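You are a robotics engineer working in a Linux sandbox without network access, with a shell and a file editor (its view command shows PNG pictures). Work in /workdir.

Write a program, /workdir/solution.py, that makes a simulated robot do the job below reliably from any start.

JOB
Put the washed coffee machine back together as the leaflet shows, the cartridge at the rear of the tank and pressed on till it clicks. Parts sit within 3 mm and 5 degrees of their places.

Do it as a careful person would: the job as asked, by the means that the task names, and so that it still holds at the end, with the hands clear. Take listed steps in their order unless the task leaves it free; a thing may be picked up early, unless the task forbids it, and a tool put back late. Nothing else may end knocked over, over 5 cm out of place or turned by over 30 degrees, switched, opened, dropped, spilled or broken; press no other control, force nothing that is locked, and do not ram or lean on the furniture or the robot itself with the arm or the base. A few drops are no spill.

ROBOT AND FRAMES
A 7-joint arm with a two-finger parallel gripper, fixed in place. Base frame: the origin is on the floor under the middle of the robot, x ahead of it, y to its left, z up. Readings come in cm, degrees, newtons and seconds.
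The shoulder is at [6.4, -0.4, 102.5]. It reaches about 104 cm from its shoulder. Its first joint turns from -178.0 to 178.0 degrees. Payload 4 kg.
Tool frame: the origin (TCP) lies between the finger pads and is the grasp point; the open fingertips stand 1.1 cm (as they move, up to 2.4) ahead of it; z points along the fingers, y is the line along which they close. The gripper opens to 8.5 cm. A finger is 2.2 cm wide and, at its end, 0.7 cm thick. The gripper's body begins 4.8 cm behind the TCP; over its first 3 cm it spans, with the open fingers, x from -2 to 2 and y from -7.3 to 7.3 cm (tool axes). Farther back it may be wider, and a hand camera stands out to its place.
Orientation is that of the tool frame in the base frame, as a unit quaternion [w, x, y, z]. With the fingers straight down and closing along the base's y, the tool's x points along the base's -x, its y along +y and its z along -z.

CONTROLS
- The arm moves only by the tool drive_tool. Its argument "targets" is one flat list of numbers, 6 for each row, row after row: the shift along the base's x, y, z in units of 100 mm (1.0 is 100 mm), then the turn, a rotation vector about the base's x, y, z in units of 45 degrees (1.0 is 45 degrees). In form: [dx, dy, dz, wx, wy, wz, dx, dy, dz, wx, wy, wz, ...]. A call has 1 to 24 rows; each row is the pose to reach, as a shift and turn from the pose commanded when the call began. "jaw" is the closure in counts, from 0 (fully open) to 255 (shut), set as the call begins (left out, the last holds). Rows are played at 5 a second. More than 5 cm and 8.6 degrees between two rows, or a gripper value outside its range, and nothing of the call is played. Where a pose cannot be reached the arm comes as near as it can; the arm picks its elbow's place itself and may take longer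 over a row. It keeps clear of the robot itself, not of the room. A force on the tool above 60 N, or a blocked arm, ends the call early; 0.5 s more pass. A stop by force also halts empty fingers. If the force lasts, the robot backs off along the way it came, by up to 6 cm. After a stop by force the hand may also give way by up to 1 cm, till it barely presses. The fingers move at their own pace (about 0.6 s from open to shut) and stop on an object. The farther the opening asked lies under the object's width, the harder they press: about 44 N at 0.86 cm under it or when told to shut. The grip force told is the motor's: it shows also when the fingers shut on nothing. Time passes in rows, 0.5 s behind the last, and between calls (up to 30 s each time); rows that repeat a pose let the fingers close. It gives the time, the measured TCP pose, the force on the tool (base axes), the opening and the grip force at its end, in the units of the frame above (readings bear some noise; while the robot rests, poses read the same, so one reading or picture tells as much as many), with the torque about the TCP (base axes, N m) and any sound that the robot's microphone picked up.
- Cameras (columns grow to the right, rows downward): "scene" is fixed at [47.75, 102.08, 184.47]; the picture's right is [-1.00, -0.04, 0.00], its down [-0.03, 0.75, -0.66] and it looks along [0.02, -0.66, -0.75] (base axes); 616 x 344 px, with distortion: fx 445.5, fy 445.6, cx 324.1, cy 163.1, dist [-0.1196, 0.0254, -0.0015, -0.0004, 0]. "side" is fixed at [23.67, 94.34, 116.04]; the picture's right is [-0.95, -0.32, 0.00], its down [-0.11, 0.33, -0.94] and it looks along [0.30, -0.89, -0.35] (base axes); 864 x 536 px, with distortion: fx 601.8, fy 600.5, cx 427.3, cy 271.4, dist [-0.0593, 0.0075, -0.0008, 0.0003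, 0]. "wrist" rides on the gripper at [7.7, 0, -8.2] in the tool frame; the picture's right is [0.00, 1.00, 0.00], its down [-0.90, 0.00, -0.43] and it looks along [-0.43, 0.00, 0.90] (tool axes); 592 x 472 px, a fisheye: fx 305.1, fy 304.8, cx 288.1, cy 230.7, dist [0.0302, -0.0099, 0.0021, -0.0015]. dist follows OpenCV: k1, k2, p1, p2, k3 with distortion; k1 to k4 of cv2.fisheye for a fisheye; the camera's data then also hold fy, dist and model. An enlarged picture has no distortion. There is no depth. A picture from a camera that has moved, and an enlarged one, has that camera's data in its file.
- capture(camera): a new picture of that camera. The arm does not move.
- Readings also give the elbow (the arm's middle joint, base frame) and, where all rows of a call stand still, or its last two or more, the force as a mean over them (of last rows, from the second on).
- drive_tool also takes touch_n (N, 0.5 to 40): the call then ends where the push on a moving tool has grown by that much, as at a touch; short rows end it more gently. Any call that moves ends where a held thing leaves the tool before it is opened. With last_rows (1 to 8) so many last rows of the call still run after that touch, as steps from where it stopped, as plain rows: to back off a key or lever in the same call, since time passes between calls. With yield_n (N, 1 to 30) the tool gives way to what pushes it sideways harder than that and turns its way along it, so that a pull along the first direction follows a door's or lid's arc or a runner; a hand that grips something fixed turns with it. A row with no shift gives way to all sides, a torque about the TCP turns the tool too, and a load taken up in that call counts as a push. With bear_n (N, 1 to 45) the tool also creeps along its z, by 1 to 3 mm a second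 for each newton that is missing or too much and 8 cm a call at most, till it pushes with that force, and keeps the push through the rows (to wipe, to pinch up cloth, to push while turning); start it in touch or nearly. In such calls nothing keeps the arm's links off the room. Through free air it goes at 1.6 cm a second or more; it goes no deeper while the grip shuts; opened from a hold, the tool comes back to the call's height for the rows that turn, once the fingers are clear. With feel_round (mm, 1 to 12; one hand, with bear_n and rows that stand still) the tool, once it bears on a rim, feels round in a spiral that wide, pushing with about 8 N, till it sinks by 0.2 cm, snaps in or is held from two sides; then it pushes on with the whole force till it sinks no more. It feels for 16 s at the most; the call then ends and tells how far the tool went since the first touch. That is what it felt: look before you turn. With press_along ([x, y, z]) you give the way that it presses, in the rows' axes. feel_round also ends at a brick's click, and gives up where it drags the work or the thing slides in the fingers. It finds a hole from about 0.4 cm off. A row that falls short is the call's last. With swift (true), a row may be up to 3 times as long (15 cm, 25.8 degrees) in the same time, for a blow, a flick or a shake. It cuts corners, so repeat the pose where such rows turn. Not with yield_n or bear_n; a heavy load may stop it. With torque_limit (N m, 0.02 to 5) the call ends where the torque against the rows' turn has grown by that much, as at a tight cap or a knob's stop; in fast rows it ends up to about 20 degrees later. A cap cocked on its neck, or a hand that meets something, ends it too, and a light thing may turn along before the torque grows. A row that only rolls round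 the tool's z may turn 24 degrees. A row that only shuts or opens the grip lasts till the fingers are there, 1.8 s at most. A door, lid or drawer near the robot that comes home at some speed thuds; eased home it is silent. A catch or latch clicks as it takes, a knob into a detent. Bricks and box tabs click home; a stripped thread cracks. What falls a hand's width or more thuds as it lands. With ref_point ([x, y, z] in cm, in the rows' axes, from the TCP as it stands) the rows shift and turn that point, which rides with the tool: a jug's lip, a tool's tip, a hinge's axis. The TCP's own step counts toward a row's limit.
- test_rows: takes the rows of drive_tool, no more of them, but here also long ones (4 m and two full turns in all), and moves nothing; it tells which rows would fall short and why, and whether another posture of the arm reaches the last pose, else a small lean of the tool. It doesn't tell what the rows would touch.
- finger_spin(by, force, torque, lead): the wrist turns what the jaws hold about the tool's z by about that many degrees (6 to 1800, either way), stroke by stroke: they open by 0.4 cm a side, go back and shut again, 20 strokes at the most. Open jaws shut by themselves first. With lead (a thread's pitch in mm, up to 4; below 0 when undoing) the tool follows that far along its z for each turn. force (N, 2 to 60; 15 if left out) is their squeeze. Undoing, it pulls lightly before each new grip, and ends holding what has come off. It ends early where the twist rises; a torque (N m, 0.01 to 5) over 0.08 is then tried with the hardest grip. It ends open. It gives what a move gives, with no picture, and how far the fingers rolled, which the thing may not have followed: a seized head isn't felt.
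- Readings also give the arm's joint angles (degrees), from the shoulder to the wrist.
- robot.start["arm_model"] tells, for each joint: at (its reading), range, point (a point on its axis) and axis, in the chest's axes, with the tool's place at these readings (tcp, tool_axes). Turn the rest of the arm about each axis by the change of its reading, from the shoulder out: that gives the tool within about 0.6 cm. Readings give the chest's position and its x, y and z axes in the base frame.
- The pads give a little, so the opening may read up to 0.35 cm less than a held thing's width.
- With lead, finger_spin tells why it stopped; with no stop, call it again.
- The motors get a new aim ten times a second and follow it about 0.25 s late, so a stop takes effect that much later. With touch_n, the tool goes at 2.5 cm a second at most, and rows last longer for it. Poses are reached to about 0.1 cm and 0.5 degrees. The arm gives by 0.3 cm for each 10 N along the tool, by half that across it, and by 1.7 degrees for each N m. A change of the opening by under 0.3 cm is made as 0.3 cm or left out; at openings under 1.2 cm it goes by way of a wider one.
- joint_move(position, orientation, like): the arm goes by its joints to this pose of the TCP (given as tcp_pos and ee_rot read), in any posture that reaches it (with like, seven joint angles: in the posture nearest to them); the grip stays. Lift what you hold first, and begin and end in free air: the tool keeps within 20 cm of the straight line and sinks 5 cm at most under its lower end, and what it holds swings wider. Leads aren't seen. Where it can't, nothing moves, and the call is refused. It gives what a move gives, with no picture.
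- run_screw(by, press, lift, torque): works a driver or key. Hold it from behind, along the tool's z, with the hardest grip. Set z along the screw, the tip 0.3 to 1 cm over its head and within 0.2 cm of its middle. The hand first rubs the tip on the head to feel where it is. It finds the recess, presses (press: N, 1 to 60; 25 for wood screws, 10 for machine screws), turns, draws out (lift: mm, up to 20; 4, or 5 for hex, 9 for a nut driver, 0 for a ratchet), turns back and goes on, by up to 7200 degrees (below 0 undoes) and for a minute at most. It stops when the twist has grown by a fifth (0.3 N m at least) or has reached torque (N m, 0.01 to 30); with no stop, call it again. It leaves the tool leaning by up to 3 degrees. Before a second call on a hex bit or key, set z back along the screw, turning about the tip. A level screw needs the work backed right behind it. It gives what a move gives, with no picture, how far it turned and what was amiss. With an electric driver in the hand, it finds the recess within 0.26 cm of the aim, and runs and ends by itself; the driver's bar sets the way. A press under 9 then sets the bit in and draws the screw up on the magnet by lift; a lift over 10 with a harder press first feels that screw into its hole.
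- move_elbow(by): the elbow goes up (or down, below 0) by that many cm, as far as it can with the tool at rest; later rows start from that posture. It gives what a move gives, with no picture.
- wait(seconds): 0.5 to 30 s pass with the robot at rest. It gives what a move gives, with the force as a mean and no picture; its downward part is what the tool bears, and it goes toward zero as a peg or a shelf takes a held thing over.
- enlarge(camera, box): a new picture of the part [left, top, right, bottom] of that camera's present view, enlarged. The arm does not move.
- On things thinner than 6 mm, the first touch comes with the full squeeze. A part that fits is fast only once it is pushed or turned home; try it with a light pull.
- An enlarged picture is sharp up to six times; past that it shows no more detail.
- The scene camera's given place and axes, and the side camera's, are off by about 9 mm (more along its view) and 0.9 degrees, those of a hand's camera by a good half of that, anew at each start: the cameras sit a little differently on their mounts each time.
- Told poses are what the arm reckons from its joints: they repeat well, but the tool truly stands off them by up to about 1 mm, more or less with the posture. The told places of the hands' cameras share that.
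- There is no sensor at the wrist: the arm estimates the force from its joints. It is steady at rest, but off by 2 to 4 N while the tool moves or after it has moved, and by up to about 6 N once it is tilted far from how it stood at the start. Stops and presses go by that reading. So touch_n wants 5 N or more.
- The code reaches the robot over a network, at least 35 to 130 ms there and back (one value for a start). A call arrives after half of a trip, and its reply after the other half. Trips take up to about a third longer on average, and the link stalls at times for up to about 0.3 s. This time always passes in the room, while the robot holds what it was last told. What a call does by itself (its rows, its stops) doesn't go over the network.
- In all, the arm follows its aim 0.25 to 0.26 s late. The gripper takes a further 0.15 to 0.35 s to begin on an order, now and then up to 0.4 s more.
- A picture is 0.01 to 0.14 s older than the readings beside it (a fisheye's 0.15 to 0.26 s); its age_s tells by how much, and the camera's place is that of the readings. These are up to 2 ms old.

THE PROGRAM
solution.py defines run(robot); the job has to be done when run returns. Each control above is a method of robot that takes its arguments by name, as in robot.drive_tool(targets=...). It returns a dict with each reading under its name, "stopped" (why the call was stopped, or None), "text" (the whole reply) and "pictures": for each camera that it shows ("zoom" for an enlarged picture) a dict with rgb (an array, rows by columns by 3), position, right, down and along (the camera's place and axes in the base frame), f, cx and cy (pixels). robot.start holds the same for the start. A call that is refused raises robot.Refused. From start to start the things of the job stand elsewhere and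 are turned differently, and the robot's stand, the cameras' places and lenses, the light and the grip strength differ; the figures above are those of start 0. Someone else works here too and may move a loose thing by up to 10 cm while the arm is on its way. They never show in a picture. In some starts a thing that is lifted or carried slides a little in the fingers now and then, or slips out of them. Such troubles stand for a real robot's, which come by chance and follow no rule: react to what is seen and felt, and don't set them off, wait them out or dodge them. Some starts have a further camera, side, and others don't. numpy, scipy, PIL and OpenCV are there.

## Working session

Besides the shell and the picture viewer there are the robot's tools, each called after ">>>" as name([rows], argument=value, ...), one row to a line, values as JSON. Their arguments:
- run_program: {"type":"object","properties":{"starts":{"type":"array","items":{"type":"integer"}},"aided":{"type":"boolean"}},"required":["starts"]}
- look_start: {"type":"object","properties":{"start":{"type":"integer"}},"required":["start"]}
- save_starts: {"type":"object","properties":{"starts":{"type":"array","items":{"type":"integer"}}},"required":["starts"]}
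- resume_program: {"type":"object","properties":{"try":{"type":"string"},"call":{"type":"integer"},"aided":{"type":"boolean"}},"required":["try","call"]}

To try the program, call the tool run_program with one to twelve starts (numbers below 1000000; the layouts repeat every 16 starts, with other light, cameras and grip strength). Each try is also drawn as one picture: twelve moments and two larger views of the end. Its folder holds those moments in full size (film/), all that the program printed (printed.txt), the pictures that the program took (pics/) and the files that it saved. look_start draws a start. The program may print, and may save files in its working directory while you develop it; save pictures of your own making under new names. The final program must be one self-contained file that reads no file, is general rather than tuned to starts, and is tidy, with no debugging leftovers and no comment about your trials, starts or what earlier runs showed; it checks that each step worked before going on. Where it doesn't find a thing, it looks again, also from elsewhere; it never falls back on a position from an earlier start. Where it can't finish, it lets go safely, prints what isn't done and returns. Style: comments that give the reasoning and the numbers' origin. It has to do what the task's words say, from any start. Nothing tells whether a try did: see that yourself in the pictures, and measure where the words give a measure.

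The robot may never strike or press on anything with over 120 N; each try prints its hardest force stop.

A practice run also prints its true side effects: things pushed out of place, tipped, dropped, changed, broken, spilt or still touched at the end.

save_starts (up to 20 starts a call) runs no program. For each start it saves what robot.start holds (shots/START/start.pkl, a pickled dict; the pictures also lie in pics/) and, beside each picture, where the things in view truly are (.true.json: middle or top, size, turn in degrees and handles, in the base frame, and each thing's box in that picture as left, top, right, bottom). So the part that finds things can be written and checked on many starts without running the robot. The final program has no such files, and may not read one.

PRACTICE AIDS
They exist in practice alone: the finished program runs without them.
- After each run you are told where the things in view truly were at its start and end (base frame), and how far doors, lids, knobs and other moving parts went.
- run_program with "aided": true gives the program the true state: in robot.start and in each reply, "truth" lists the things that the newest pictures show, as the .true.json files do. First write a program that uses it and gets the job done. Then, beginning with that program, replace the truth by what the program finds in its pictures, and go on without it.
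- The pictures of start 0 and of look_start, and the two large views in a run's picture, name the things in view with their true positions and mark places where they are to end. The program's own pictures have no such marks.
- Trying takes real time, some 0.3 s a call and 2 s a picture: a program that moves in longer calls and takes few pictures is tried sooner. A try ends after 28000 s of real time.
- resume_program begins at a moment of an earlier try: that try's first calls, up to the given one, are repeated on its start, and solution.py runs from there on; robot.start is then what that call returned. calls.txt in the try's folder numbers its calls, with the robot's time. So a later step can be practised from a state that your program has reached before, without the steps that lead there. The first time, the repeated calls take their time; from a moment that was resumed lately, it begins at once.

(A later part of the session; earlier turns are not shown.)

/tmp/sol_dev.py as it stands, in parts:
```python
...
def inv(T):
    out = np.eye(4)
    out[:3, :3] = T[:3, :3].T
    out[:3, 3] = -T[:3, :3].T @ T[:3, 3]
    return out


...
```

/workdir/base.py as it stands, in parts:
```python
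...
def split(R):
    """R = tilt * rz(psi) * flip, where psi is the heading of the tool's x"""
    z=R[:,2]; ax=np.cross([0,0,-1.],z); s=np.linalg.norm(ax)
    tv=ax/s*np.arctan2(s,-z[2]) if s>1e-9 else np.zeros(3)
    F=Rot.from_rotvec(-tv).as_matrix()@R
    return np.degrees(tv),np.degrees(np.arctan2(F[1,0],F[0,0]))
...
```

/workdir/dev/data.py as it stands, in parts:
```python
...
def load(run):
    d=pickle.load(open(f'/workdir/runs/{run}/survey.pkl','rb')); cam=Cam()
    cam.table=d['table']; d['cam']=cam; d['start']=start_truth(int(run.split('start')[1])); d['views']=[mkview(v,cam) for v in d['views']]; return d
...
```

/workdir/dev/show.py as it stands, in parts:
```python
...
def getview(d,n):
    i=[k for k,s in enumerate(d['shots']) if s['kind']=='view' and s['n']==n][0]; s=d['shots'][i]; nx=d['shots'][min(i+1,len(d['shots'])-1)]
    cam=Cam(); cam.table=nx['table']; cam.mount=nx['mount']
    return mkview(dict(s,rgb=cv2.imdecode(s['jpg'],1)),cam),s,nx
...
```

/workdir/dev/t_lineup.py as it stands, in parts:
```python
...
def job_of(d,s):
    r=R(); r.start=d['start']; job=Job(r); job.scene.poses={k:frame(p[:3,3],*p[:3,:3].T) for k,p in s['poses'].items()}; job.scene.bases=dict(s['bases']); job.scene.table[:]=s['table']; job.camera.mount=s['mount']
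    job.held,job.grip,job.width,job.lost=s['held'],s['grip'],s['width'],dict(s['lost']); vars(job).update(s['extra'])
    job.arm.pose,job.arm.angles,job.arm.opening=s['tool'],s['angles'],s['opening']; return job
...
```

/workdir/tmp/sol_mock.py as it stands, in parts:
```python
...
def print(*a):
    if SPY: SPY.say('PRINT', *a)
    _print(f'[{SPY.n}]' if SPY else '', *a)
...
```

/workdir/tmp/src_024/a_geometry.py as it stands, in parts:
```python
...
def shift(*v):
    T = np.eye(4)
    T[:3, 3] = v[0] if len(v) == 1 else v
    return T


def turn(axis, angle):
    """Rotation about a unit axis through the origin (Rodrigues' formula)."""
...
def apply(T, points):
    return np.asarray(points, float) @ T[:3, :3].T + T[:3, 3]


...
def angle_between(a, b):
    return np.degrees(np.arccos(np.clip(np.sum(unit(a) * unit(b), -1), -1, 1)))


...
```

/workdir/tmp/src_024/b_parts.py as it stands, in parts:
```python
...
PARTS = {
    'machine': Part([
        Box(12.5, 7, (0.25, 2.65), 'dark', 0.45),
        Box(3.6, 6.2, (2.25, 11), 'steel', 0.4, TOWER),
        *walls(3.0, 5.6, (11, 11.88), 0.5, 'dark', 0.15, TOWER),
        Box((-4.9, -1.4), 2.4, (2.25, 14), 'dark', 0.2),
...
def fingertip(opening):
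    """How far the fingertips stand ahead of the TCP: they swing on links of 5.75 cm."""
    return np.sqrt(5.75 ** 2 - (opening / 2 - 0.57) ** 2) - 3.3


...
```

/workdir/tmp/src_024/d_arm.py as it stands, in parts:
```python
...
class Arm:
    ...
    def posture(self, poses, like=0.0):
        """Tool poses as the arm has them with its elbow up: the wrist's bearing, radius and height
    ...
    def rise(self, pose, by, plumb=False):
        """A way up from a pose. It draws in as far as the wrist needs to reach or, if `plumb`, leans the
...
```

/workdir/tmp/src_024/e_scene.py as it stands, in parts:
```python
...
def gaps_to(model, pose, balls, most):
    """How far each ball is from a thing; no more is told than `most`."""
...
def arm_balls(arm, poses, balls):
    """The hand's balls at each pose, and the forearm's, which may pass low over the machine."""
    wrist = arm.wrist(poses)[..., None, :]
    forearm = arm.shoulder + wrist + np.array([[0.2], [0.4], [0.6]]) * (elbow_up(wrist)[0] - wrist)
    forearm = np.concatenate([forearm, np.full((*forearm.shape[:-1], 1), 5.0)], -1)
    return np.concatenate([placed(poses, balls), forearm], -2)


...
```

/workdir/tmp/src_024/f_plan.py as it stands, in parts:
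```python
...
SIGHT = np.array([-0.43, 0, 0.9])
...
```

```bash
cd /workdir && cat > tmp/q.py <<'E'
import sys; sys.path.insert(0,'/workdir/dev')
from t_lineup import *
d=pickle.load(open('/workdir/runs/024_start1041/shots.pkl','rb'))
v,s,nx=getview(d,644)
job=job_of(d,s); arm=job.arm; scene=job.scene
job.grip=nx['grip']
print(s['held'],s['tool'].round(2))
def each(poses):
    out={}
    balls=arm_balls(arm,poses,job.balls())
    for k in ('basket lid','basket','tank lid','jug','tank','machine','bracket'):
        g=gaps_to(PARTS[k].model,scene.poses[k],balls,9); out[k]=(g.min(-1).round(1),job.balls()[np.minimum(g.argmin(-1),len(job.balls())-1)][g.min(-1).argmin()].round(1))
    return out
p=shift(0,0,2)@arm.pose
for k,g in each(np.array([shift(0,0,h)@arm.pose for h in np.arange(0,24,2)])).items(): print(k,g)
print(arm.posture(p))
for plumb in (False,True):
  for by in (15,21.2):
    up=arm.rise(p,by,plumb); print(up[:,:3,3].round(1).tolist(), [round(angle_between(u[:3,2],-Z)) for u in up]); print(each(up)['basket lid'])
print(d.keys())
E
python3 tmp/q.py
```

```text
scoop [[ 0.94 -0.17  0.31 59.2 ]
 [-0.18 -0.98  0.02  3.51]
 [ 0.3  -0.08 -0.95 79.57]
 [ 0.    0.    0.    1.  ]]
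basket lid (array([ 0.4, -0.4,  0.4,  2.2,  3.8,  2.8,  1.3,  0.5,  1. ,  2.8,  4.6,  5.7]), array([ 8.5,  0. , -9.5,  1.6]))
basket (array([ 0.1, -0.2,  0.7,  2.5,  1.5,  1.2,  0.8,  0.7,  1.3,  3.1,  4.9,  6.8]), array([ 8.5,  0. , -9.5,  1.6]))
tank lid (array([2.8, 3.5, 4.8, 4.9, 4.4, 4.2, 4.1, 4.4, 4.3, 4.7, 5.5, 6.7]), array([  6.4,  -3.3, -14.9,   1.6]))
jug (array([0.4, 0.4, 0.8, 1.5, 2.3, 4. , 5.8, 7.7, 9. , 9. , 9. , 9. ]), array([5.8, 1.1, 1.3, 0.1]))
tank (array([2.9, 3.7, 4.1, 4.1, 4.1, 4.1, 4.2, 4.3, 4.4, 4.8, 5.7, 6.9]), array([  6.4,  -3.3, -14.9,   1.6]))
machine (array([0. , 0.7, 1.3, 1.3, 1.3, 1.5, 2.6, 3.1, 4.4, 6.1, 7.9, 9. ]), array([ 4.3, -1.4,  1.5,  0.1]))
bracket (array([1.3, 3. , 3.8, 2. , 0.8, 1. , 1.9, 2.6, 4.1, 5.9, 7.8, 9. ]), array([5.8, 1.1, 1.3, 0.1]))
[  3.66  43.78   8.54  -0.67  18.57 -13.51]
[[59.2, 3.5, 81.6], [59.2, 3.5, 83.7], [59.2, 3.5, 85.9], [59.2, 3.5, 88.0], [59.2, 3.5, 90.1], [59.2, 3.5, 92.3], [59.2, 3.5, 94.4], [59.2, 3.5, 96.6]] [18, 18, 18, 18, 18, 18, 18, 18]
(array([-0.4,  0.6,  2.5,  4.1,  2.3,  0.7,  0.6,  1.9]), array([ 8.5,  0. , -9.5,  1.6]))
[[59.2, 3.5, 81.6], [59.2, 3.5, 84.6], [59.2, 3.5, 87.6], [59.2, 3.5, 90.7], [59.2, 3.5, 93.7], [59.2, 3.5, 96.7], [59.2, 3.5, 99.7], [59.2, 3.5, 102.8]] [18, 18, 18, 18, 18, 18, 18, 18]
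(array([-0.4,  1.3,  3.9,  1.9,  0.5,  2. ,  4.6,  6.6]), array([ 8.5,  0. , -9.5,  1.6]))
[[59.2, 3.5, 81.6], [59.2, 3.5, 83.7], [59.2, 3.5, 85.9], [59.2, 3.5, 88.0], [59.2, 3.5, 90.1], [59.2, 3.5, 92.3], [59.2, 3.5, 94.4], [59.2, 3.5, 96.6]] [18, 18, 18, 18, 18, 18, 18, 18]
(array([-0.4,  0.6,  2.5,  4.1,  2.3,  0.7,  0.6,  1.9]), array([ 8.5,  0. , -9.5,  1.6]))
[[59.2, 3.5, 81.6], [59.2, 3.5, 84.6], [59.2, 3.5, 87.6], [59.2, 3.5, 90.7], [59.2, 3.5, 93.7], [59.2, 3.5, 96.7], [59.2, 3.5, 99.7], [59.2, 3.5, 102.8]] [18, 18, 18, 18, 18, 18, 18, 18]
(array([-0.4,  1.3,  3.9,  1.9,  0.5,  2. ,  4.6,  6.6]), array([ 8.5,  0. , -9.5,  1.6]))
dict_keys(['shots', 'start'])
```

```bash
cd /workdir && cat > dev/t_track.py <<'E'
"""t_track RUN word : the truth of a thing whenever it changes"""
import sys
from t_lineup import *
d=pickle.load(open('/workdir/runs/%s/shots.pkl'%sys.argv[1],'rb'))
last=None
for n in sorted(d['shots']) if isinstance(d['shots'],dict) else [s['n'] for s in d['shots']]:
    v,s,nx=getview(d,n)
    now={k:(tuple(np.round(t['centre'],1).tolist()),t.get('yaw'),t.get('tilt')) for k,t in s['things'].items() if any(w in k for w in sys.argv[2:]) and k in s['fresh']}
    if now and now!=last: print(n,s['held'],now); last=now
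E
cd dev; sed -n 1,25p show.py; python3 t_track.py 024_start1039 cartridge | tail -22; grep -v HEARD ../runs/024_start1039/printed.txt
```

```text
"""show.py RUN n1 n2 ... : views (by call number) with the scene as believed just after them"""
from data import *
import argparse
ap=argparse.ArgumentParser(); ap.add_argument('run'); ap.add_argument('n',nargs='+'); ap.add_argument('-c',type=int,default=3); ap.add_argument('-s',type=int,default=500); ap.add_argument('-b',action='store_true'); ap.add_argument('-p',action='store_true')
def loadrun(run):
    run=glob.glob(f'/workdir/runs/{run}*')[0] if not os.path.isdir(f'/workdir/runs/{run}') else f'/workdir/runs/{run}'
    return pickle.load(open(run+'/shots.pkl','rb'))
def getview(d,n):
    i=[k for k,s in enumerate(d['shots']) if s['kind']=='view' and s['n']==n][0]; s=d['shots'][i]; nx=d['shots'][min(i+1,len(d['shots'])-1)]
    cam=Cam(); cam.table=nx['table']; cam.mount=nx['mount']
    return mkview(dict(s,rgb=cv2.imdecode(s['jpg'],1)),cam),s,nx
def bodies_of(st,tool):
    b=[(PARTS[k].model,p) for k,p in st['poses'].items()]
    if st['held']: b.append((PARTS[st['held']].model,tool@inv(st['grip'])))
    return b
if __name__=='__main__':
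    a=ap.parse_args(); d=loadrun(a.run); ns=[]
    for x in a.n:
        if '-' in x: lo,hi=map(int,x.split('-')); ns+=[s['n'] for s in d['shots'] if s['kind']=='view' and lo<=s['n']<=hi]
        else: ns.append(int(x))
    ims=[]
    for n in ns:
        v,s,nx=getview(d,n); st=s if a.b or nx['held']!=s['held'] else nx
        b=[x for x in bodies_of(st,v.tool) if v.nears(x)]
        im=draw(v,[] if a.p else b,size=a.s); cv2.putText(im,str(n),(5,20),0,.6,(255,255,0),2); ims.append(im)
3 None {'filter cartridge': ((56.1, 51.5, 75.3), 101.0, 90)}
93 cartridge {'filter cartridge': ((56.0, 51.5, 76.6), 36.0, 90)}
97 cartridge {'filter cartridge': ((63.5, 34.4, 79.8), 141.0, 90)}
99 cartridge {'filter cartridge': ((63.6, 34.5, 76.5), 141.0, 90)}
105 None {'filter cartridge': ((63.6, 34.5, 75.3), 141.0, 90)}
119 cartridge {'filter cartridge': ((63.6, 34.4, 76.5), 140.0, 90)}
123 cartridge {'filter cartridge': ((69.3, 20.3, 109.9), -71.0, 0)}
125 cartridge {'filter cartridge': ((70.7, 20.2, 100.5), -71.0, 0)}
127 cartridge {'filter cartridge': ((70.6, 20.2, 100.9), -72.0, 2)}
138 None {'filter cartridge': ((70.5, 20.8, 89.9), -77.0, 6)}
140 None {'filter cartridge': ((70.6, 20.2, 89.9), -76.0, 3)}
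142 None {'filter cartridge': ((70.6, 19.9, 89.9), -76.0, 5)}
145 None {'filter cartridge': ((70.5, 20.0, 89.9), -76.0, 5)}
233 None {'filter cartridge': ((70.5, 20.0, 89.9), -76.0, 4)}
616 None {'filter cartridge': ((70.5, 20.1, 89.9), -76.0, 4)}
[40] Trying again: the tank is not where it was.
[427] The basket lid doesn't sit well and is set right.
[627] The coffee machine is together again.
[629] OFF: cartridge [-0.15 -0.25  0.2 ] yaw 0 tilt 4
[629] calls 629 time 1230.2 cpu 178
```

```bash
cd /workdir && W=210 ./lg 024_start1039 119 150 '> ' | grep -v "fit machine\|fit tank" | head -120; cd dev; python3 show.py 024_start1039 125-146 -c 4 -s 420 >/dev/null 2>&1
```

```text
[ 119 257.6] view 119
[ 119 257.6] fit cartridge sup 0.75 n 232 moved [ 0.07 -0.04 -0.01] [-0.05 0.1 -0.39]
[ 119 257.6] fit cartridge sup 0.76 n 231 moved [ 0.08 -0.03 -0.02] [-0.4 -0.1 -0.46]
[ 119 257.6] < refit_held 0.7452129966594222 cartridge: d[ 0.01 -0.06 0. ] yaw 0.0 tilt 89.9/90 (0.0s)
[ 119 257.6] < take cartridge: d[ 0.01 -0.06 0. ] yaw 0.0 tilt 89.9/90; machine: d[-0.04 -0.08 -0.01] yaw -0.0 tilt 0.0/0 (2.8s)
[ 119 257.6] < next_step machine[40 c2.2] grips [-0.12 -0.06 7.39]a90w1.3/c0.0 (0.1s)
[ 120 262.4] . drive 10 [ 67.89 32.37 110.1 ] F [-0.6 -0.5 -3.3] w 1.29 q [ 15 28 1 105 54 -40 -26] 
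[ 121 268.8] . joint 0 [ 85.38 7.36 106.5 ] F [-0.5 2.4 -0.4] w 1.29 q [ 7 40 0 63 6 32 -63] 
[ 122 273.6] . joint 0 [ 69.26 18.56 114.84] F [ 1.1 -0.3 0. ] w 1.29 q [ -2 52 -2 20 -40 104 -102] 
[ 123 273.6] view 123
[ 123 273.6] fit block sup 0.78 n 154 moved [ 0.03 -0.08 -0. ] [-0. 0. -0.11]
[ 123 273.6] fit scoop sup 0.56 n 31 moved [ 0.03 -0.06 -0. ] [-0. 0. -0.26]
[ 124 278.3] . drive 5 {'touch_n': 12.0} [ 70.66 18.53 105.5 ] F [ 0.8 -1.4 0.6] w 1.29 q [ -1 51 0 38 -40 90 -90] 
[ 125 278.3] view 125
[ 125 278.3] fit cartridge sup 0.74 n 152 moved [ 0.01 -0.03 -0.02] [-0.37 -0.05 0. ]
[ 125 278.3] fit cartridge sup 0.82 n 153 moved [ 0.02 0.12 -0.36] [ 2.69 -0.15 0.11]
[ 125 278.3] < refit_held 0.8175468573643936 cartridge: d[-0.03 0.15 -0.27] yaw 0.0 tilt 2.7/0 (0.0s)
[ 125 278.3] < refit 0.07997151714766264 machine: d[-0.11 -0.08 -0.01] yaw -0.1 tilt 0.0/0 (0.1s)
[ 125 278.3] < settle 0.8245142332241223 tank: d[-0.07 -0.04 -0.01] yaw 0.1 tilt 0.0/0 (0.1s)
[ 125 278.3] < line_up None cartridge: d[-0.03 0.15 -0.27] yaw 0.0 tilt 2.7/0; tank: d[-0.07 -0.04 -0.01] yaw 0.1 tilt 0.0/0 (0.3s)
[ 126 279.8] . drive 3 [ 70.59 18.7 105.97] F [ 0.9 -3.1 -1.3] w 1.29 q [ 0 51 1 36 -39 92 -92] 
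[ 127 279.8] view 127
[ 127 279.8] fit cartridge sup 0.83 n 154 moved [ 0. 0.01 -0. ] [0.09 0.01 0.01]
[ 127 279.8] fit cartridge sup 0.83 n 156 moved [ 0. 0.01 -0.02] [0.38 0.01 0.13]
[ 127 279.8] < refit_held 0.8275473885808232 cartridge: d[-0.02 0.08 -0.28] yaw 0.0 tilt 0.2/2 (0.0s)
[ 127 279.8] < refit 0.03228089041017746 machine: d[-0.12 -0.07 -0.01] yaw -0.1 tilt 0.0/0 (0.1s)
[ 127 279.8] < settle 0.8389163506809058 tank: d[-0.08 -0.01 -0.01] yaw 0.1 tilt 0.0/0 (0.1s)
[ 127 279.8] < line_up None cartridge: d[-0.02 0.08 -0.28] yaw 0.0 tilt 0.2/2; tank: d[-0.08 -0.01 -0.01] yaw 0.1 tilt 0.0/0 (0.3s)
[ 128 281.3] . drive 3 [ 70.59 18.7 105.97] F [ 1. -3.1 -1.4] w 1.29 q [ 0 51 1 36 -39 92 -92] 
[ 129 286.7] . drive 24 {'touch_n': 7.0} [ 70.59 18.78 100.17] F [ 0.6 -1.8 1.2] w 1.29 q [ 1 52 1 45 -38 84 -86] 
[ 130 291.1] . drive 19 {'touch_n': 7.0} [70.53 18.74 95.76] F [ 0.1 -1.4 2.7] w 1.29 q [ 0 53 1 51 -39 78 -81] 
[ 131 292.8] . drive 9 {'touch_n': 7.0} [70.58 18.71 95.74] F [ 0.1 -0.8 1.1] w 1.29 q [ 0 53 0 51 -39 78 -81] TOUCH@6
[ 131 292.8] < lower 0 (0.0s)
[ 132 294.9] . drive 8 {'bear_n': 12, 'press_along': [0, 0, -1]} [70.65 18.69 95.72] F [-1.85 -1.61 10.15] w 1.29 q [ 0 53 0 50 -39 79 -82] 
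[ 133 297.1] . drive 8 {'bear_n': 17, 'press_along': [0, 0, -1]} [70.72 18.77 95.71] F [-1.12 -2.02 15.59] w 1.33 q [ 0 53 0 51 -39 78 -81] 
[ 134 299.3] . drive 8 {'bear_n': 22, 'press_along': [0, 0, -1]} [70.75 18.79 95.7 ] F [-0.95 -2.06 20.73] w 1.33 q [ 0 53 0 51 -40 78 -81] 
[ 135 301.4] . drive 8 {'bear_n': 27, 'press_along': [0, 0, -1]} [70.8 18.85 95.68] F [-1.96 -1.65 25.28] w 1.33 q [ -1 53 0 52 -40 77 -80] 
[ 136 309.7] . drive 8 {'bear_n': 33, 'press_along': [0, 0, -1], 'feel_round': 4} [70.21 19.65 94.88] F [-0.8 -1.1 11.06] w 1.29 q [ 3 49 2 58 -38 70 -80] stopped in row 8: it sank and bears again, or is held f
[ 137 311.9] . drive 8 {'bear_n': 5, 'press_along': [0, 0, -1]} [70.21 19.59 94.78] F [-1.72 -3.02 4.21] w 1.29 q [ 2 49 1 59 -38 70 -79] 
[ 137 311.9] < press True (0.0s)
[ 138 311.9] view 138
[ 138 311.9] fit cartridge sup 0.60 n 157 moved [-0.11 0.52 -0.03] [-6.94 -1.51 -0.05]
[ 138 311.9] fit cartridge sup 0.73 n 142 moved [-0.1 0.77 -0.07] [-10.11 -1.36 -0.05]
[ 138 311.9] < settle 0.7284714696270463 cartridge: d[-0.03 0.26 -0.28] yaw 0.0 tilt 10.2/6 (0.1s)
[ 139 314.2] . drive 8 {'touch_n': 12.0} [70.31 18.49 94.8 ] F [-4.7 2.7 3.1] w 1.29 q [ 1 50 1 58 -38 72 -78] 
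[ 140 314.2] view 140
[ 140 314.2] fit cartridge sup 0.74 n 82 moved [-0.07 0.22 -0.01] [-2.86 -0.95 0.01]
[ 140 314.2] fit cartridge sup 0.75 n 81 moved [-0.07 0.22 -0.01] [-2.83 -0.95 -0. ]
[ 140 314.2] < settle 0.7443073255071673 cartridge: d[-0.1 0.31 -0.21] yaw 0.0 tilt 3.0/3 (0.1s)
[ 141 315.7] . drive 4 {'touch_n': 12.0} [70.39 18.11 94.78] F [-4.5 1.2 4. ] w 1.33 q [ 1 50 1 57 -38 72 -78] 
[ 142 315.7] view 142
[ 142 315.7] fit cartridge sup 0.72 n 79 moved [-0.03 -0.02 -0. ] [ 0.33 -0.37 -0. ]
[ 142 315.7] fit cartridge sup 0.72 n 81 moved [-0.02 -0.02 -0. ] [ 0.31 -0.26 0. ]
[ 142 315.7] < settle 0.7154290158004228 cartridge: d[-0.06 0.37 -0.21] yaw 0.0 tilt 0.5/5 (0.1s)
[ 143 318.2] . drive 5 {'jaw': 195} [70.39 18.11 94.79] F [-0.91 -1.02 0.44] w 1.96 q [ 1 50 1 57 -38 72 -78] 
[ 144 320.0] . drive 6 [70.38 15.98 96.97] F [-1.1 -1.6 -1. ] w 1.96 q [ -1 48 2 56 -37 75 -79] 
[ 144 320.0] < put cartridge: d[-0.06 0.37 -0.21] yaw 0.0 tilt 0.5/5; machine: d[-0.12 -0.07 -0.01] yaw -0.1 tilt 0.0/0 (3.7s)
[ 145 320.0] view 145
[ 145 320.0] fit cartridge sup 0.70 n 113 moved [-0.13 -0.12 -0. ] [ 1.55 -1.74 -0. ]
[ 145 320.0] fit cartridge sup 0.70 n 112 moved [-0.13 -0.11 -0. ] [ 1.54 -1.73 0.01]
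[ 145 320.0] < settle 0.6994331594926032 cartridge: d[-0.06 0.18 -0.21] yaw 0.0 tilt 2.3/5 (0.1s)
[ 145 320.0] fit cartridge sup 0.76 n 110 moved [-0.03 -0.28 0.03] [-1.41 0.28 0. ]
[ 145 320.0] fit cartridge sup 0.75 n 111 moved [-0.03 -0.29 0.05] [-1.1 0.3 -0. ]
[ 145 320.0] < measure (np.float64(0.6994331594926032), np.True_) cartridge: d[-0.06 0.18 -0.21] yaw 0.0 tilt 2.3/5 (0.1s)
[ 145 320.0] < sits True cartridge: d[-0.06 0.18 -0.21] yaw 0.0 tilt 2.3/5 (0.1s)
[ 145 320.0] < next_step block[20 c0.1] machine[20 c0.2] grips [-0.44 0. 9.78]a90w1.2/c0.1 (0.3s)
[ 146 321.8] . drive 2 [ 70.39 15.97 100.2 ] F [ 1.1 -2.4 0.6] w 1.96 q [ -1 47 2 52 -37 79 -82] 
[ 147 322.8] . drive 2 [ 70.34 15.96 103.31] F [ 0.3 -2.5 -0.8] w 1.96 q [ -1 47 2 48 -36 83 -84] 
[ 148 331.2] . joint 0 [50.43 35.83 92.12] F [ 0.1 -1.1 0. ] w 1.96 q [ 30 34 0 87 -21 49 68] 
[ 149 332.8] . drive 5 {'jaw': 189} [50.43 35.84 92.12] F [ 0.13 -1.12 -0.1 ] w 2.24 q [ 30 34 0 87 -21 49 68] 
[ 150 332.8] view 150
[ 150 332.8] fit block sup 0.83 n 393 moved [-0.01 -0.03 -0. ] [0. 0. 0.12]
[ 150 332.8] fit block sup 0.83 n 393 moved [-0.01 -0.03 -0. ] [0. 0. 0.12]
[ 150 332.8] < refit 0.05401629538621164 (0.1s)
```

View /workdir/tmp/a.png

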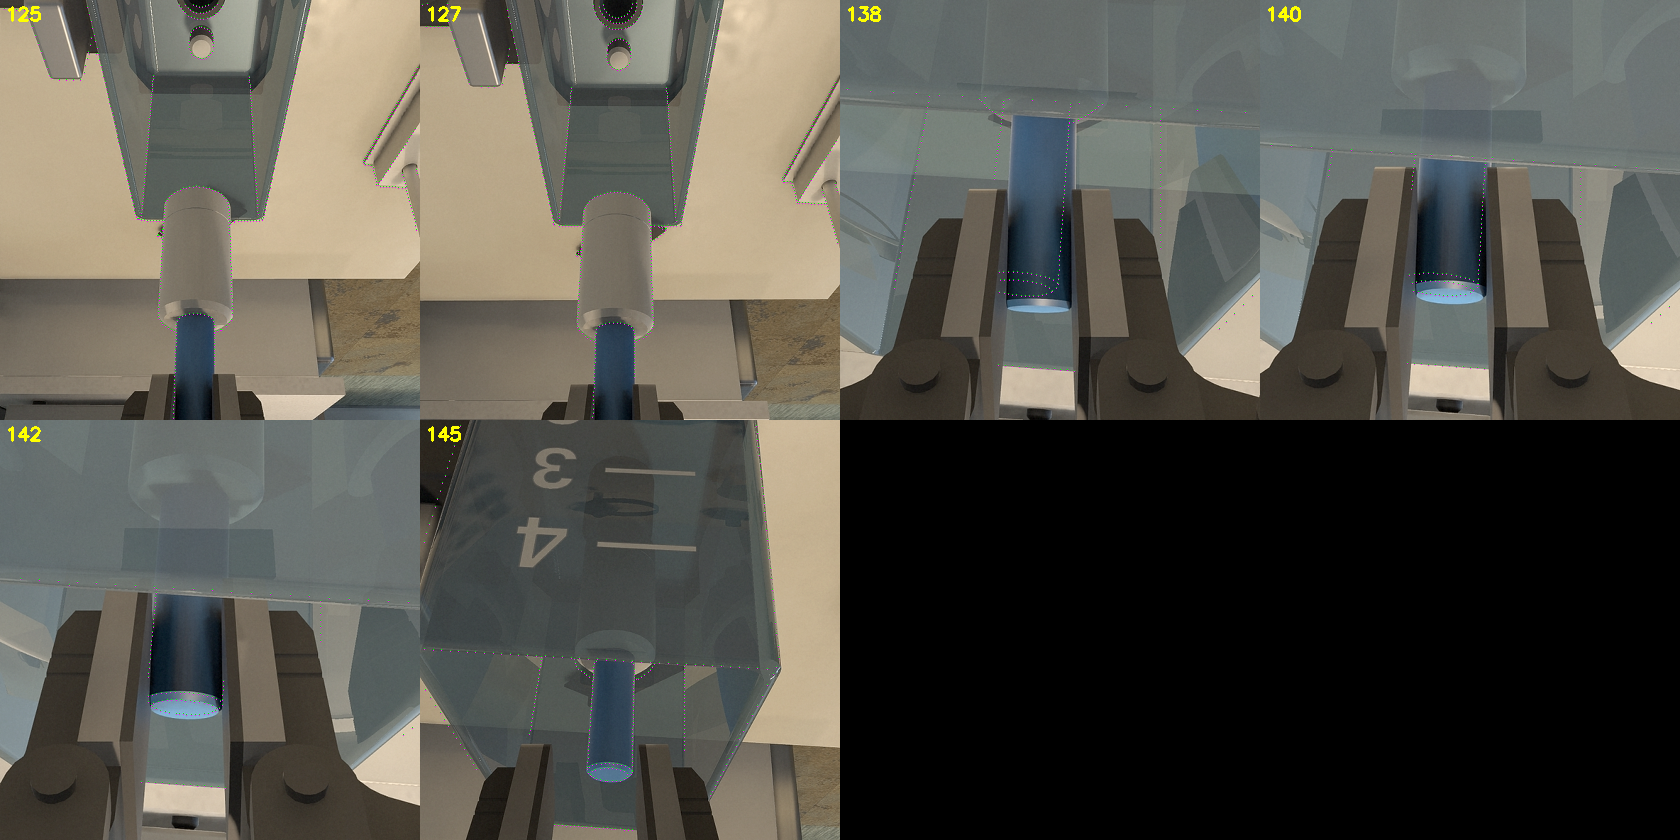

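```bash
cd /workdir && cat > dev/t_lean.py <<'E'
from t_lineup import *
for run in sorted(glob.glob('/workdir/runs/01[67]_*')+glob.glob('/workdir/runs/02*')):
    if not os.path.exists(run+'/shots.pkl'): continue
    d=pickle.load(open(run+'/shots.pkl','rb')); L=open(run+'/log.txt').read().split('\n')
    for i,l in enumerate(L):
        if '< press True' in l:
            n=int(l[1:5]); V=[s for s in d['shots'] if s['kind']=='view']
            k=[j for j,s in enumerate(V) if s['n']>n][0]
            pre=V[k]  # first view after the press: grip is as at line-up
            grip=pre['grip']; out=[]
            for s in V[k:k+5]:
                T=s['things']; 
                if 'filter cartridge' not in s['fresh']: continue
                c=T['filter cartridge']; tk=T['water tank']
                foot=np.array(tk['centre'])+turn(Z,tk['yaw'])[:3,:3]@[0,3.2,0]
                if np.linalg.norm((foot-c['centre'])[:2])>2: foot=np.array(tk['centre'])-turn(Z,tk['yaw'])[:3,:3]@[0,3.2,0]
                if s['opening']>1.6 : out.append('| rel tilt %d z %.1f'%(c['tilt'],c['centre'][2])); break
                h=(grip@shift(0,0,fingertip(1.3)-0.6))[2,3]
                held=apply(s['tool']@inv(grip),h*Z)
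                seat=s['poses']['tank']@shift(0,3.2,0)
                pred=(held-seat[:3,3])[:2]/h*57.3; true=(np.array(c['centre'])-foot)[:2]/4.35*57.3
                out.append('pred %s %.1f true %s %d;'%(pred.round(0),np.linalg.norm(pred),true.round(0),c['tilt']))
            print(run[-13:],'slant %2.0f'%angle_between(pre['tool'][:3,:3]@SIGHT,-Z),*out)
E
cd dev; python3 t_lean.py
```

```text
ns/016_start0 slant  5 pred [1. 0.] 1.1 true [ 0. -1.] 0; | rel tilt 0 z 89.8
ns/016_start1 slant  5 pred [ 1. -0.] 1.1 true [ 0. -0.] 1; | rel tilt 1 z 89.8
s/016_start13 slant 15 pred [ 4. -0.] 4.3 true [5. 1.] 5; pred [-0. -0.] 0.1 true [ 0. -1.] 0; | rel tilt 0 z 89.8
ns/016_start2 slant 27 pred [ 0. -0.] 0.4 true [ 3. -0.] 2; pred [-1. -0.] 1.2 true [ 1. -0.] 2; | rel tilt 2 z 89.8
ns/016_start3 slant  6 pred [0. 1.] 0.9 true [ 1. -0.] 1; | rel tilt 1 z 89.8
ns/016_start4 slant  5 pred [ 2. -1.] 2.3 true [ 1. -0.] 2; pred [ 0. -1.] 0.7 true [ 0. -0.] 0; | rel tilt 0 z 89.8
ns/016_start7 slant 15 pred [1. 1.] 0.9 true [-0. -0.] 0; | rel tilt 0 z 89.8
ns/016_start9 slant 15 pred [1. 1.] 0.8 true [ 1. -1.] 0; | rel tilt 0 z 89.7
s/017_start10 slant 26 pred [ 1. -0.] 1.4 true [3. 0.] 2; pred [-0.  0.] 0.2 true [1. 0.] 2; | rel tilt 2 z 89.8
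s/017_start11 slant  5 pred [0. 1.] 0.7 true [-0.  0.] 0; | rel tilt 0 z 89.8
s/017_start12 slant  5 pred [ 1. -0.] 1.5 true [ 1. -1.] 2; pred [ 1. -0.] 0.6 true [ 1. -1.] 1; | rel tilt 1 z 89.8
s/017_start15 slant  5 pred [0. 0.] 0.4 true [1. 0.] 0; | rel tilt 0 z 89.8
ns/017_start5 slant 27 pred [1. 1.] 0.8 true [3. 0.] 3; pred [-0.  0.] 0.5 true [3. 0.] 2; | rel tilt 2 z 89.8
ns/017_start6 slant  0 pred [0. 0.] 0.5 true [1. 0.] 2; pred [0. 0.] 0.2 true [1. 0.] 1; | rel tilt 0 z 89.8
ns/017_start8 slant 28 pred [1. 0.] 1.2 true [4. 2.] 4; pred [-1. -0.] 1.3 true [3. 2.] 3; pred [-4. -1.] 3.9 true [0. 0.] 1; pred [-3. -1.] 3.5 true [0. 0.] 1; | rel tilt 1 z 89.8
021_start1000 slant 22 pred [2. 3.] 3.8 true [-1.  2.] 2; pred [2. 3.] 3.6 true [-1.  2.] 2; pred [2. 2.] 2.7 true [-1.  2.] 2; | rel tilt 2 z 89.8
021_start1001 slant 17 pred [-0.  1.] 0.5 true [2. 2.] 2; pred [-0.  0.] 0.5 true [2. 2.] 2; pred [-2.  0.] 2.0 true [-1.  1.] 0; | rel tilt 0 z 89.8
021_start1002 slant 24 pred [2. 0.] 1.6 true [0. 0.] 0; | rel tilt 0 z 89.8
021_start1005 slant 14 pred [5. 1.] 4.5 true [4. 1.] 5; pred [1. 0.] 0.7 true [ 0. -1.] 1; | rel tilt 0 z 89.8
021_start1007 slant 53 pred [-2.  3.] 3.4 true [-2.  1.] 3; pred [-1.  3.] 3.2 true [-2.  1.] 3; pred [-0.  3.] 3.4 true [-2.  3.] 2; | rel tilt 2 z 89.8
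021_start1008 slant 15 pred [4. 1.] 4.0 true [3. 1.] 4; pred [0. 1.] 0.8 true [0. 1.] 1; | rel tilt 1 z 89.8
021_start1010 slant 24 pred [1. 1.] 1.5 true [ 0. -0.] 0; | rel tilt 0 z 89.7
021_start1011 slant 15 pred [1. 2.] 2.2 true [0. 1.] 2; pred [1. 1.] 1.1 true [0. 1.] 1; | rel tilt 0 z 89.8
022_start1016 slant 24 pred [1. 0.] 1.0 true [0. 0.] 1; pred [1. 0.] 1.1 true [0. 0.] 1; pred [1. 0.] 1.5 true [-1. -1.] 0; | rel tilt 0 z 89.8
022_start1017 slant 15 pred [1. 0.] 1.2 true [ 1. -1.] 0; | rel tilt 0 z 89.8
022_start1018 slant 25 pred [1. 0.] 1.2 true [0. 0.] 0; | rel tilt 0 z 89.7
022_start1020 slant  5 pred [5. 1.] 4.6 true [3. 1.] 4; pred [1. 0.] 0.8 true [-1.  1.] 0; | rel tilt 1 z 89.8
022_start1021 slant  4 pred [2. 1.] 1.9 true [1. 1.] 2; pred [-1.  0.] 0.7 true [0. 1.] 0; | rel tilt 1 z 89.8
022_start1024 slant 15 pred [2. 0.] 1.7 true [-1. -1.] 1; | rel tilt 1 z 89.8
022_start1025 slant  5 pred [ 2. -0.] 2.2 true [3. 0.] 3; pred [ 0. -0.] 0.4 true [ 0. -1.] 1; | rel tilt 1 z 89.8
022_start1026 slant 24 pred [3. 0.] 3.2 true [ 0. -0.] 1; pred [3. 0.] 3.1 true [ 0. -0.] 0; | rel tilt 0 z 89.8
023_start1009 slant  5 pred [ 2. -0.] 2.0 true [3. 1.] 2; pred [-1. -0.] 0.7 true [0. 1.] 0; pred [-0.  0.] 0.5 true [0. 0.] 0; | rel tilt 0 z 89.8
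023_start1012 slant  5 pred [1. 0.] 0.8 true [ 0. -0.] 0; | rel tilt 0 z 89.8
023_start1015 slant 15 pred [0. 0.] 0.4 true [ 0. -1.] 0; | rel tilt 0 z 89.8
023_start1022 slant 16 pred [1. 0.] 0.7 true [ 0. -0.] 1; | rel tilt 1 z 89.8
023_start1023 slant 56 pred [0. 0.] 0.5 true [-1.  0.] 0; pred [1. 2.] 2.0 true [-1.  1.] 1; | rel tilt 0 z 89.8
023_start1027 slant  5 pred [1. 1.] 1.3 true [ 1. -1.] 1; | rel tilt 1 z 89.8
023_start1030 slant 26 pred [ 0. -0.] 0.6 true [-0. -1.] 0; | rel tilt 0 z 89.8
023_start1034 slant 25 pred [0. 0.] 0.1 true [0. 0.] 0; | rel tilt 0 z 89.8
023_start1037 slant 15 pred [1. 0.] 0.8 true [1. 0.] 1; | rel tilt 1 z 89.8
024_start1029 slant 26 pred [1. 0.] 1.2 true [-0.  0.] 1; | rel tilt 1 z 89.8
024_start1031 slant 15 pred [1. 1.] 1.3 true [0. 2.] 2; | rel tilt 2 z 89.8
024_start1032 slant 25 pred [4. 2.] 4.5 true [4. 2.] 6; pred [-0.  0.] 0.5 true [0. 0.] 0; pred [-0.  0.] 0.3 true [0. 0.] 0; pred [0. 0.] 0.6 true [0. 0.] 1; | rel tilt 1 z 89.8
024_start1033 slant 14 pred [2. 1.] 2.2 true [ 2. -0.] 2; pred [1. 0.] 0.8 true [ 2. -0.] 2; | rel tilt 1 z 89.8
024_start1035 slant  5 pred [1. 1.] 0.9 true [-0.  0.] 0; | rel tilt 0 z 89.8
024_start1036 slant  5 pred [0. 0.] 0.3 true [0. 1.] 0; | rel tilt 0 z 89.8
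024_start1038 slant 15 pred [2. 0.] 1.8 true [ 3. -0.] 2; pred [1. 0.] 0.8 true [ 1. -0.] 2; | rel tilt 2 z 89.8
024_start1039 slant 60 pred [-2.  5.] 5.7 true [-3.  5.] 6; pred [-1. -2.] 2.3 true [-2.  0.] 3; pred [-1. -5.] 4.8 true [-2. -4.] 5; | rel tilt 5 z 89.9
024_start1040 slant 15 pred [3. 1.] 3.1 true [4. 1.] 4; pred [0. 1.] 1.2 true [2. 1.] 1; | rel tilt 1 z 89.8
024_start1041 slant  5 pred [3. 0.] 3.4 true [ 4. -1.] 5; pred [1. 0.] 0.8 true [ 2. -1.] 2; | rel tilt 2 z 89.8
```

```bash
cd /workdir && grep -v HEARD runs/024_start1032/printed.txt; for r in 024_start1032 024_start1039; do grep -n "sit well" -B400 runs/$r/log.txt | grep -E "< (sits|measure|lower|put|line_up)|sit well|< settle" | grep -B9 "sit well" | cut -c1-230; done
```

```text
[204] The tank lid doesn't sit well and is set right.
[270] The jug doesn't sit well and is set right.
[478] The basket lid doesn't sit well and is set right.
[601] The coffee machine is together again.
[603] OFF: 
[603] calls 603 time 1118.6 cpu 135
645-[ 190  381.7]  < lower 0 (0.0s)
649-[ 192  385.5] < put tank lid: d[ 0.12 -0.04 -3.73] yaw 1.2 tilt 0.0/1; machine: d[0.04 0.   0.  ] yaw -0.1 tilt 0.0/0 (2.4s)
662-[ 193  385.5]   < settle 0 tank lid: d[ 0.02  0.06 -0.33] yaw 0.2 tilt 0.0/6 (0.3s)
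665-[ 193  385.5]  < measure (np.float64(0.7926617433175895), np.False_) tank lid: d[0.07 0.07 0.01] yaw -0.2 tilt 5.3/6 (0.3s)
689-[ 204  405.6]  < settle 0.6339749518088588 tank: d[ 0.02 -0.02  0.  ] yaw 1.1 tilt 0.0/0 (0.3s)
693-[ 204  405.6]  < settle 0.7335753536897098 pipe: d[ 0.01 -0.    0.  ] yaw 0.0 tilt 0.3/0 (0.1s)
704-[ 204  405.6]   < settle 0 tank lid: d[0.05 0.08 0.01] yaw -0.2 tilt 5.3/6 (0.7s)
707-[ 204  405.6]  < measure (np.float64(0.7866564977958745), np.False_) tank lid: d[0.05 0.06 0.04] yaw -0.2 tilt 6.7/6 (0.8s)
708-[ 204  405.6] < sits False tank lid: d[0.05 0.06 0.04] yaw -0.2 tilt 6.7/6 (2.7s)
709:[ 204  405.6] PRINT The tank lid doesn't sit well and is set right.
--
825-[ 229  438.9] < sits True tank lid: d[0.02 0.02 0.07] yaw 0.2 tilt 0.0/0 (0.2s)
894-[ 252  480.1]  < line_up None jug: d[-0.06  0.12  0.04] yaw 0.1 tilt 0.4/0; machine: d[-0.03  0.05  0.  ] yaw -0.1 tilt 0.0/0 (0.2s)
899-[ 255  486.4]  < lower 0 (0.0s)
903-[ 257  490.7] < put jug: d[-0.06  0.08 -2.07] yaw -0.1 tilt 0.0/0; machine: d[-0.03  0.05  0.  ] yaw -0.1 tilt 0.0/0 (7.1s)
910-[ 258  490.7]   < settle 0.7421731169670269 jug: d[-0.04  0.1   0.03] yaw -0.1 tilt 0.0/0 (0.1s)
913-[ 258  490.7]  < measure (np.float64(0.7421731169670269), np.False_) jug: d[-0.04  0.1   0.03] yaw -0.1 tilt 0.0/0 (0.2s)
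937-[ 270  508.2]   < settle 0.7857650036456709 jug: d[-0.01  0.13  0.03] yaw -0.1 tilt 0.0/0 (0.2s)
940-[ 270  508.2]  < measure (np.float64(0.7857650036456709), np.False_) jug: d[-0.01  0.13  0.03] yaw -0.1 tilt 0.0/0 (0.4s)
941-[ 270  508.2] < sits False jug: d[-0.01  0.13  0.03] yaw -0.1 tilt 0.0/0 (2.0s)
942:[ 270  508.2] PRINT The jug doesn't sit well and is set right.
--
1453-[ 437  800.6] < sits True mesh: d[0.12 0.05 0.03] yaw 0.0 tilt 1.2/1 (0.2s)
1516-[ 460  841.5]  < line_up None basket lid: d[0.02 0.02 0.05] yaw 0.0 tilt 0.1/0; machine: d[-0.05  0.07  0.  ] yaw 0.2 tilt 0.0/0 (0.7s)
1521-[ 463  848.1]  < lower 0 (0.0s)
1525-[ 465  851.9] < put basket lid: d[ 0.02  0.07 -1.87] yaw 0.0 tilt 0.0/0; machine: d[-0.05  0.07  0.  ] yaw 0.2 tilt 0.0/0 (3.9s)
1532-[ 466  851.9]   < settle 0.83827266751398 basket lid: d[ 0.02 -0.03  0.03] yaw 0.0 tilt 1.4/1 (0.1s)
1535-[ 466  851.9]  < measure (np.float64(0.83827266751398), np.False_) basket lid: d[ 0.02 -0.03  0.03] yaw 0.0 tilt 1.4/1 (0.3s)
1559-[ 478  871.7]   < settle 0.7419446002541206 basket lid: d[0.06 0.01 0.03] yaw 0.0 tilt 1.6/1 (0.2s)
1562-[ 478  871.7]  < measure (np.float64(0.7419446002541206), np.False_) basket lid: d[0.06 0.01 0.03] yaw 0.0 tilt 1.6/1 (0.5s)
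1563-[ 478  871.7] < sits False basket lid: d[0.06 0.01 0.03] yaw 0.0 tilt 1.6/1 (3.8s)
1564:[ 478  871.7] PRINT The basket lid doesn't sit well and is set right.
1258-[ 385  765.1] < sits True mesh: d[-0.02  0.01  0.02] yaw 0.0 tilt 1.3/1 (0.2s)
1321-[ 409  803.4]  < line_up None basket lid: d[ 0.01  0.01 -0.04] yaw 0.0 tilt 0.1/0; machine: d[-0.05 -0.04 -0.01] yaw 0.2 tilt 0.0/0 (0.5s)
1326-[ 412  809.6]  < lower 0 (0.0s)
1330-[ 414  813.2] < put basket lid: d[ 0.05 -0.01 -1.88] yaw 0.0 tilt 0.0/0; machine: d[-0.05 -0.04 -0.01] yaw 0.2 tilt 0.0/0 (3.0s)
1337-[ 415  813.2]   < settle 0.8129570005363912 basket lid: d[-0.02 -0.03  0.02] yaw 0.0 tilt 1.4/1 (0.1s)
1340-[ 415  813.2]  < measure (np.float64(0.8129570005363912), np.False_) basket lid: d[-0.02 -0.03  0.02] yaw 0.0 tilt 1.4/1 (0.1s)
1364-[ 427  831.1]   < settle 0.7639084921867315 basket lid: d[-0.04 -0.03  0.02] yaw 0.0 tilt 1.4/1 (0.2s)
1367-[ 427  831.1]  < measure (np.float64(0.7639084921867315), np.False_) basket lid: d[-0.04 -0.03  0.02] yaw 0.0 tilt 1.4/1 (0.4s)
1368-[ 427  831.1] < sits False basket lid: d[-0.04 -0.03  0.02] yaw 0.0 tilt 1.4/1 (3.1s)
1369:[ 427  831.1] PRINT The basket lid doesn't sit well and is set right.
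```

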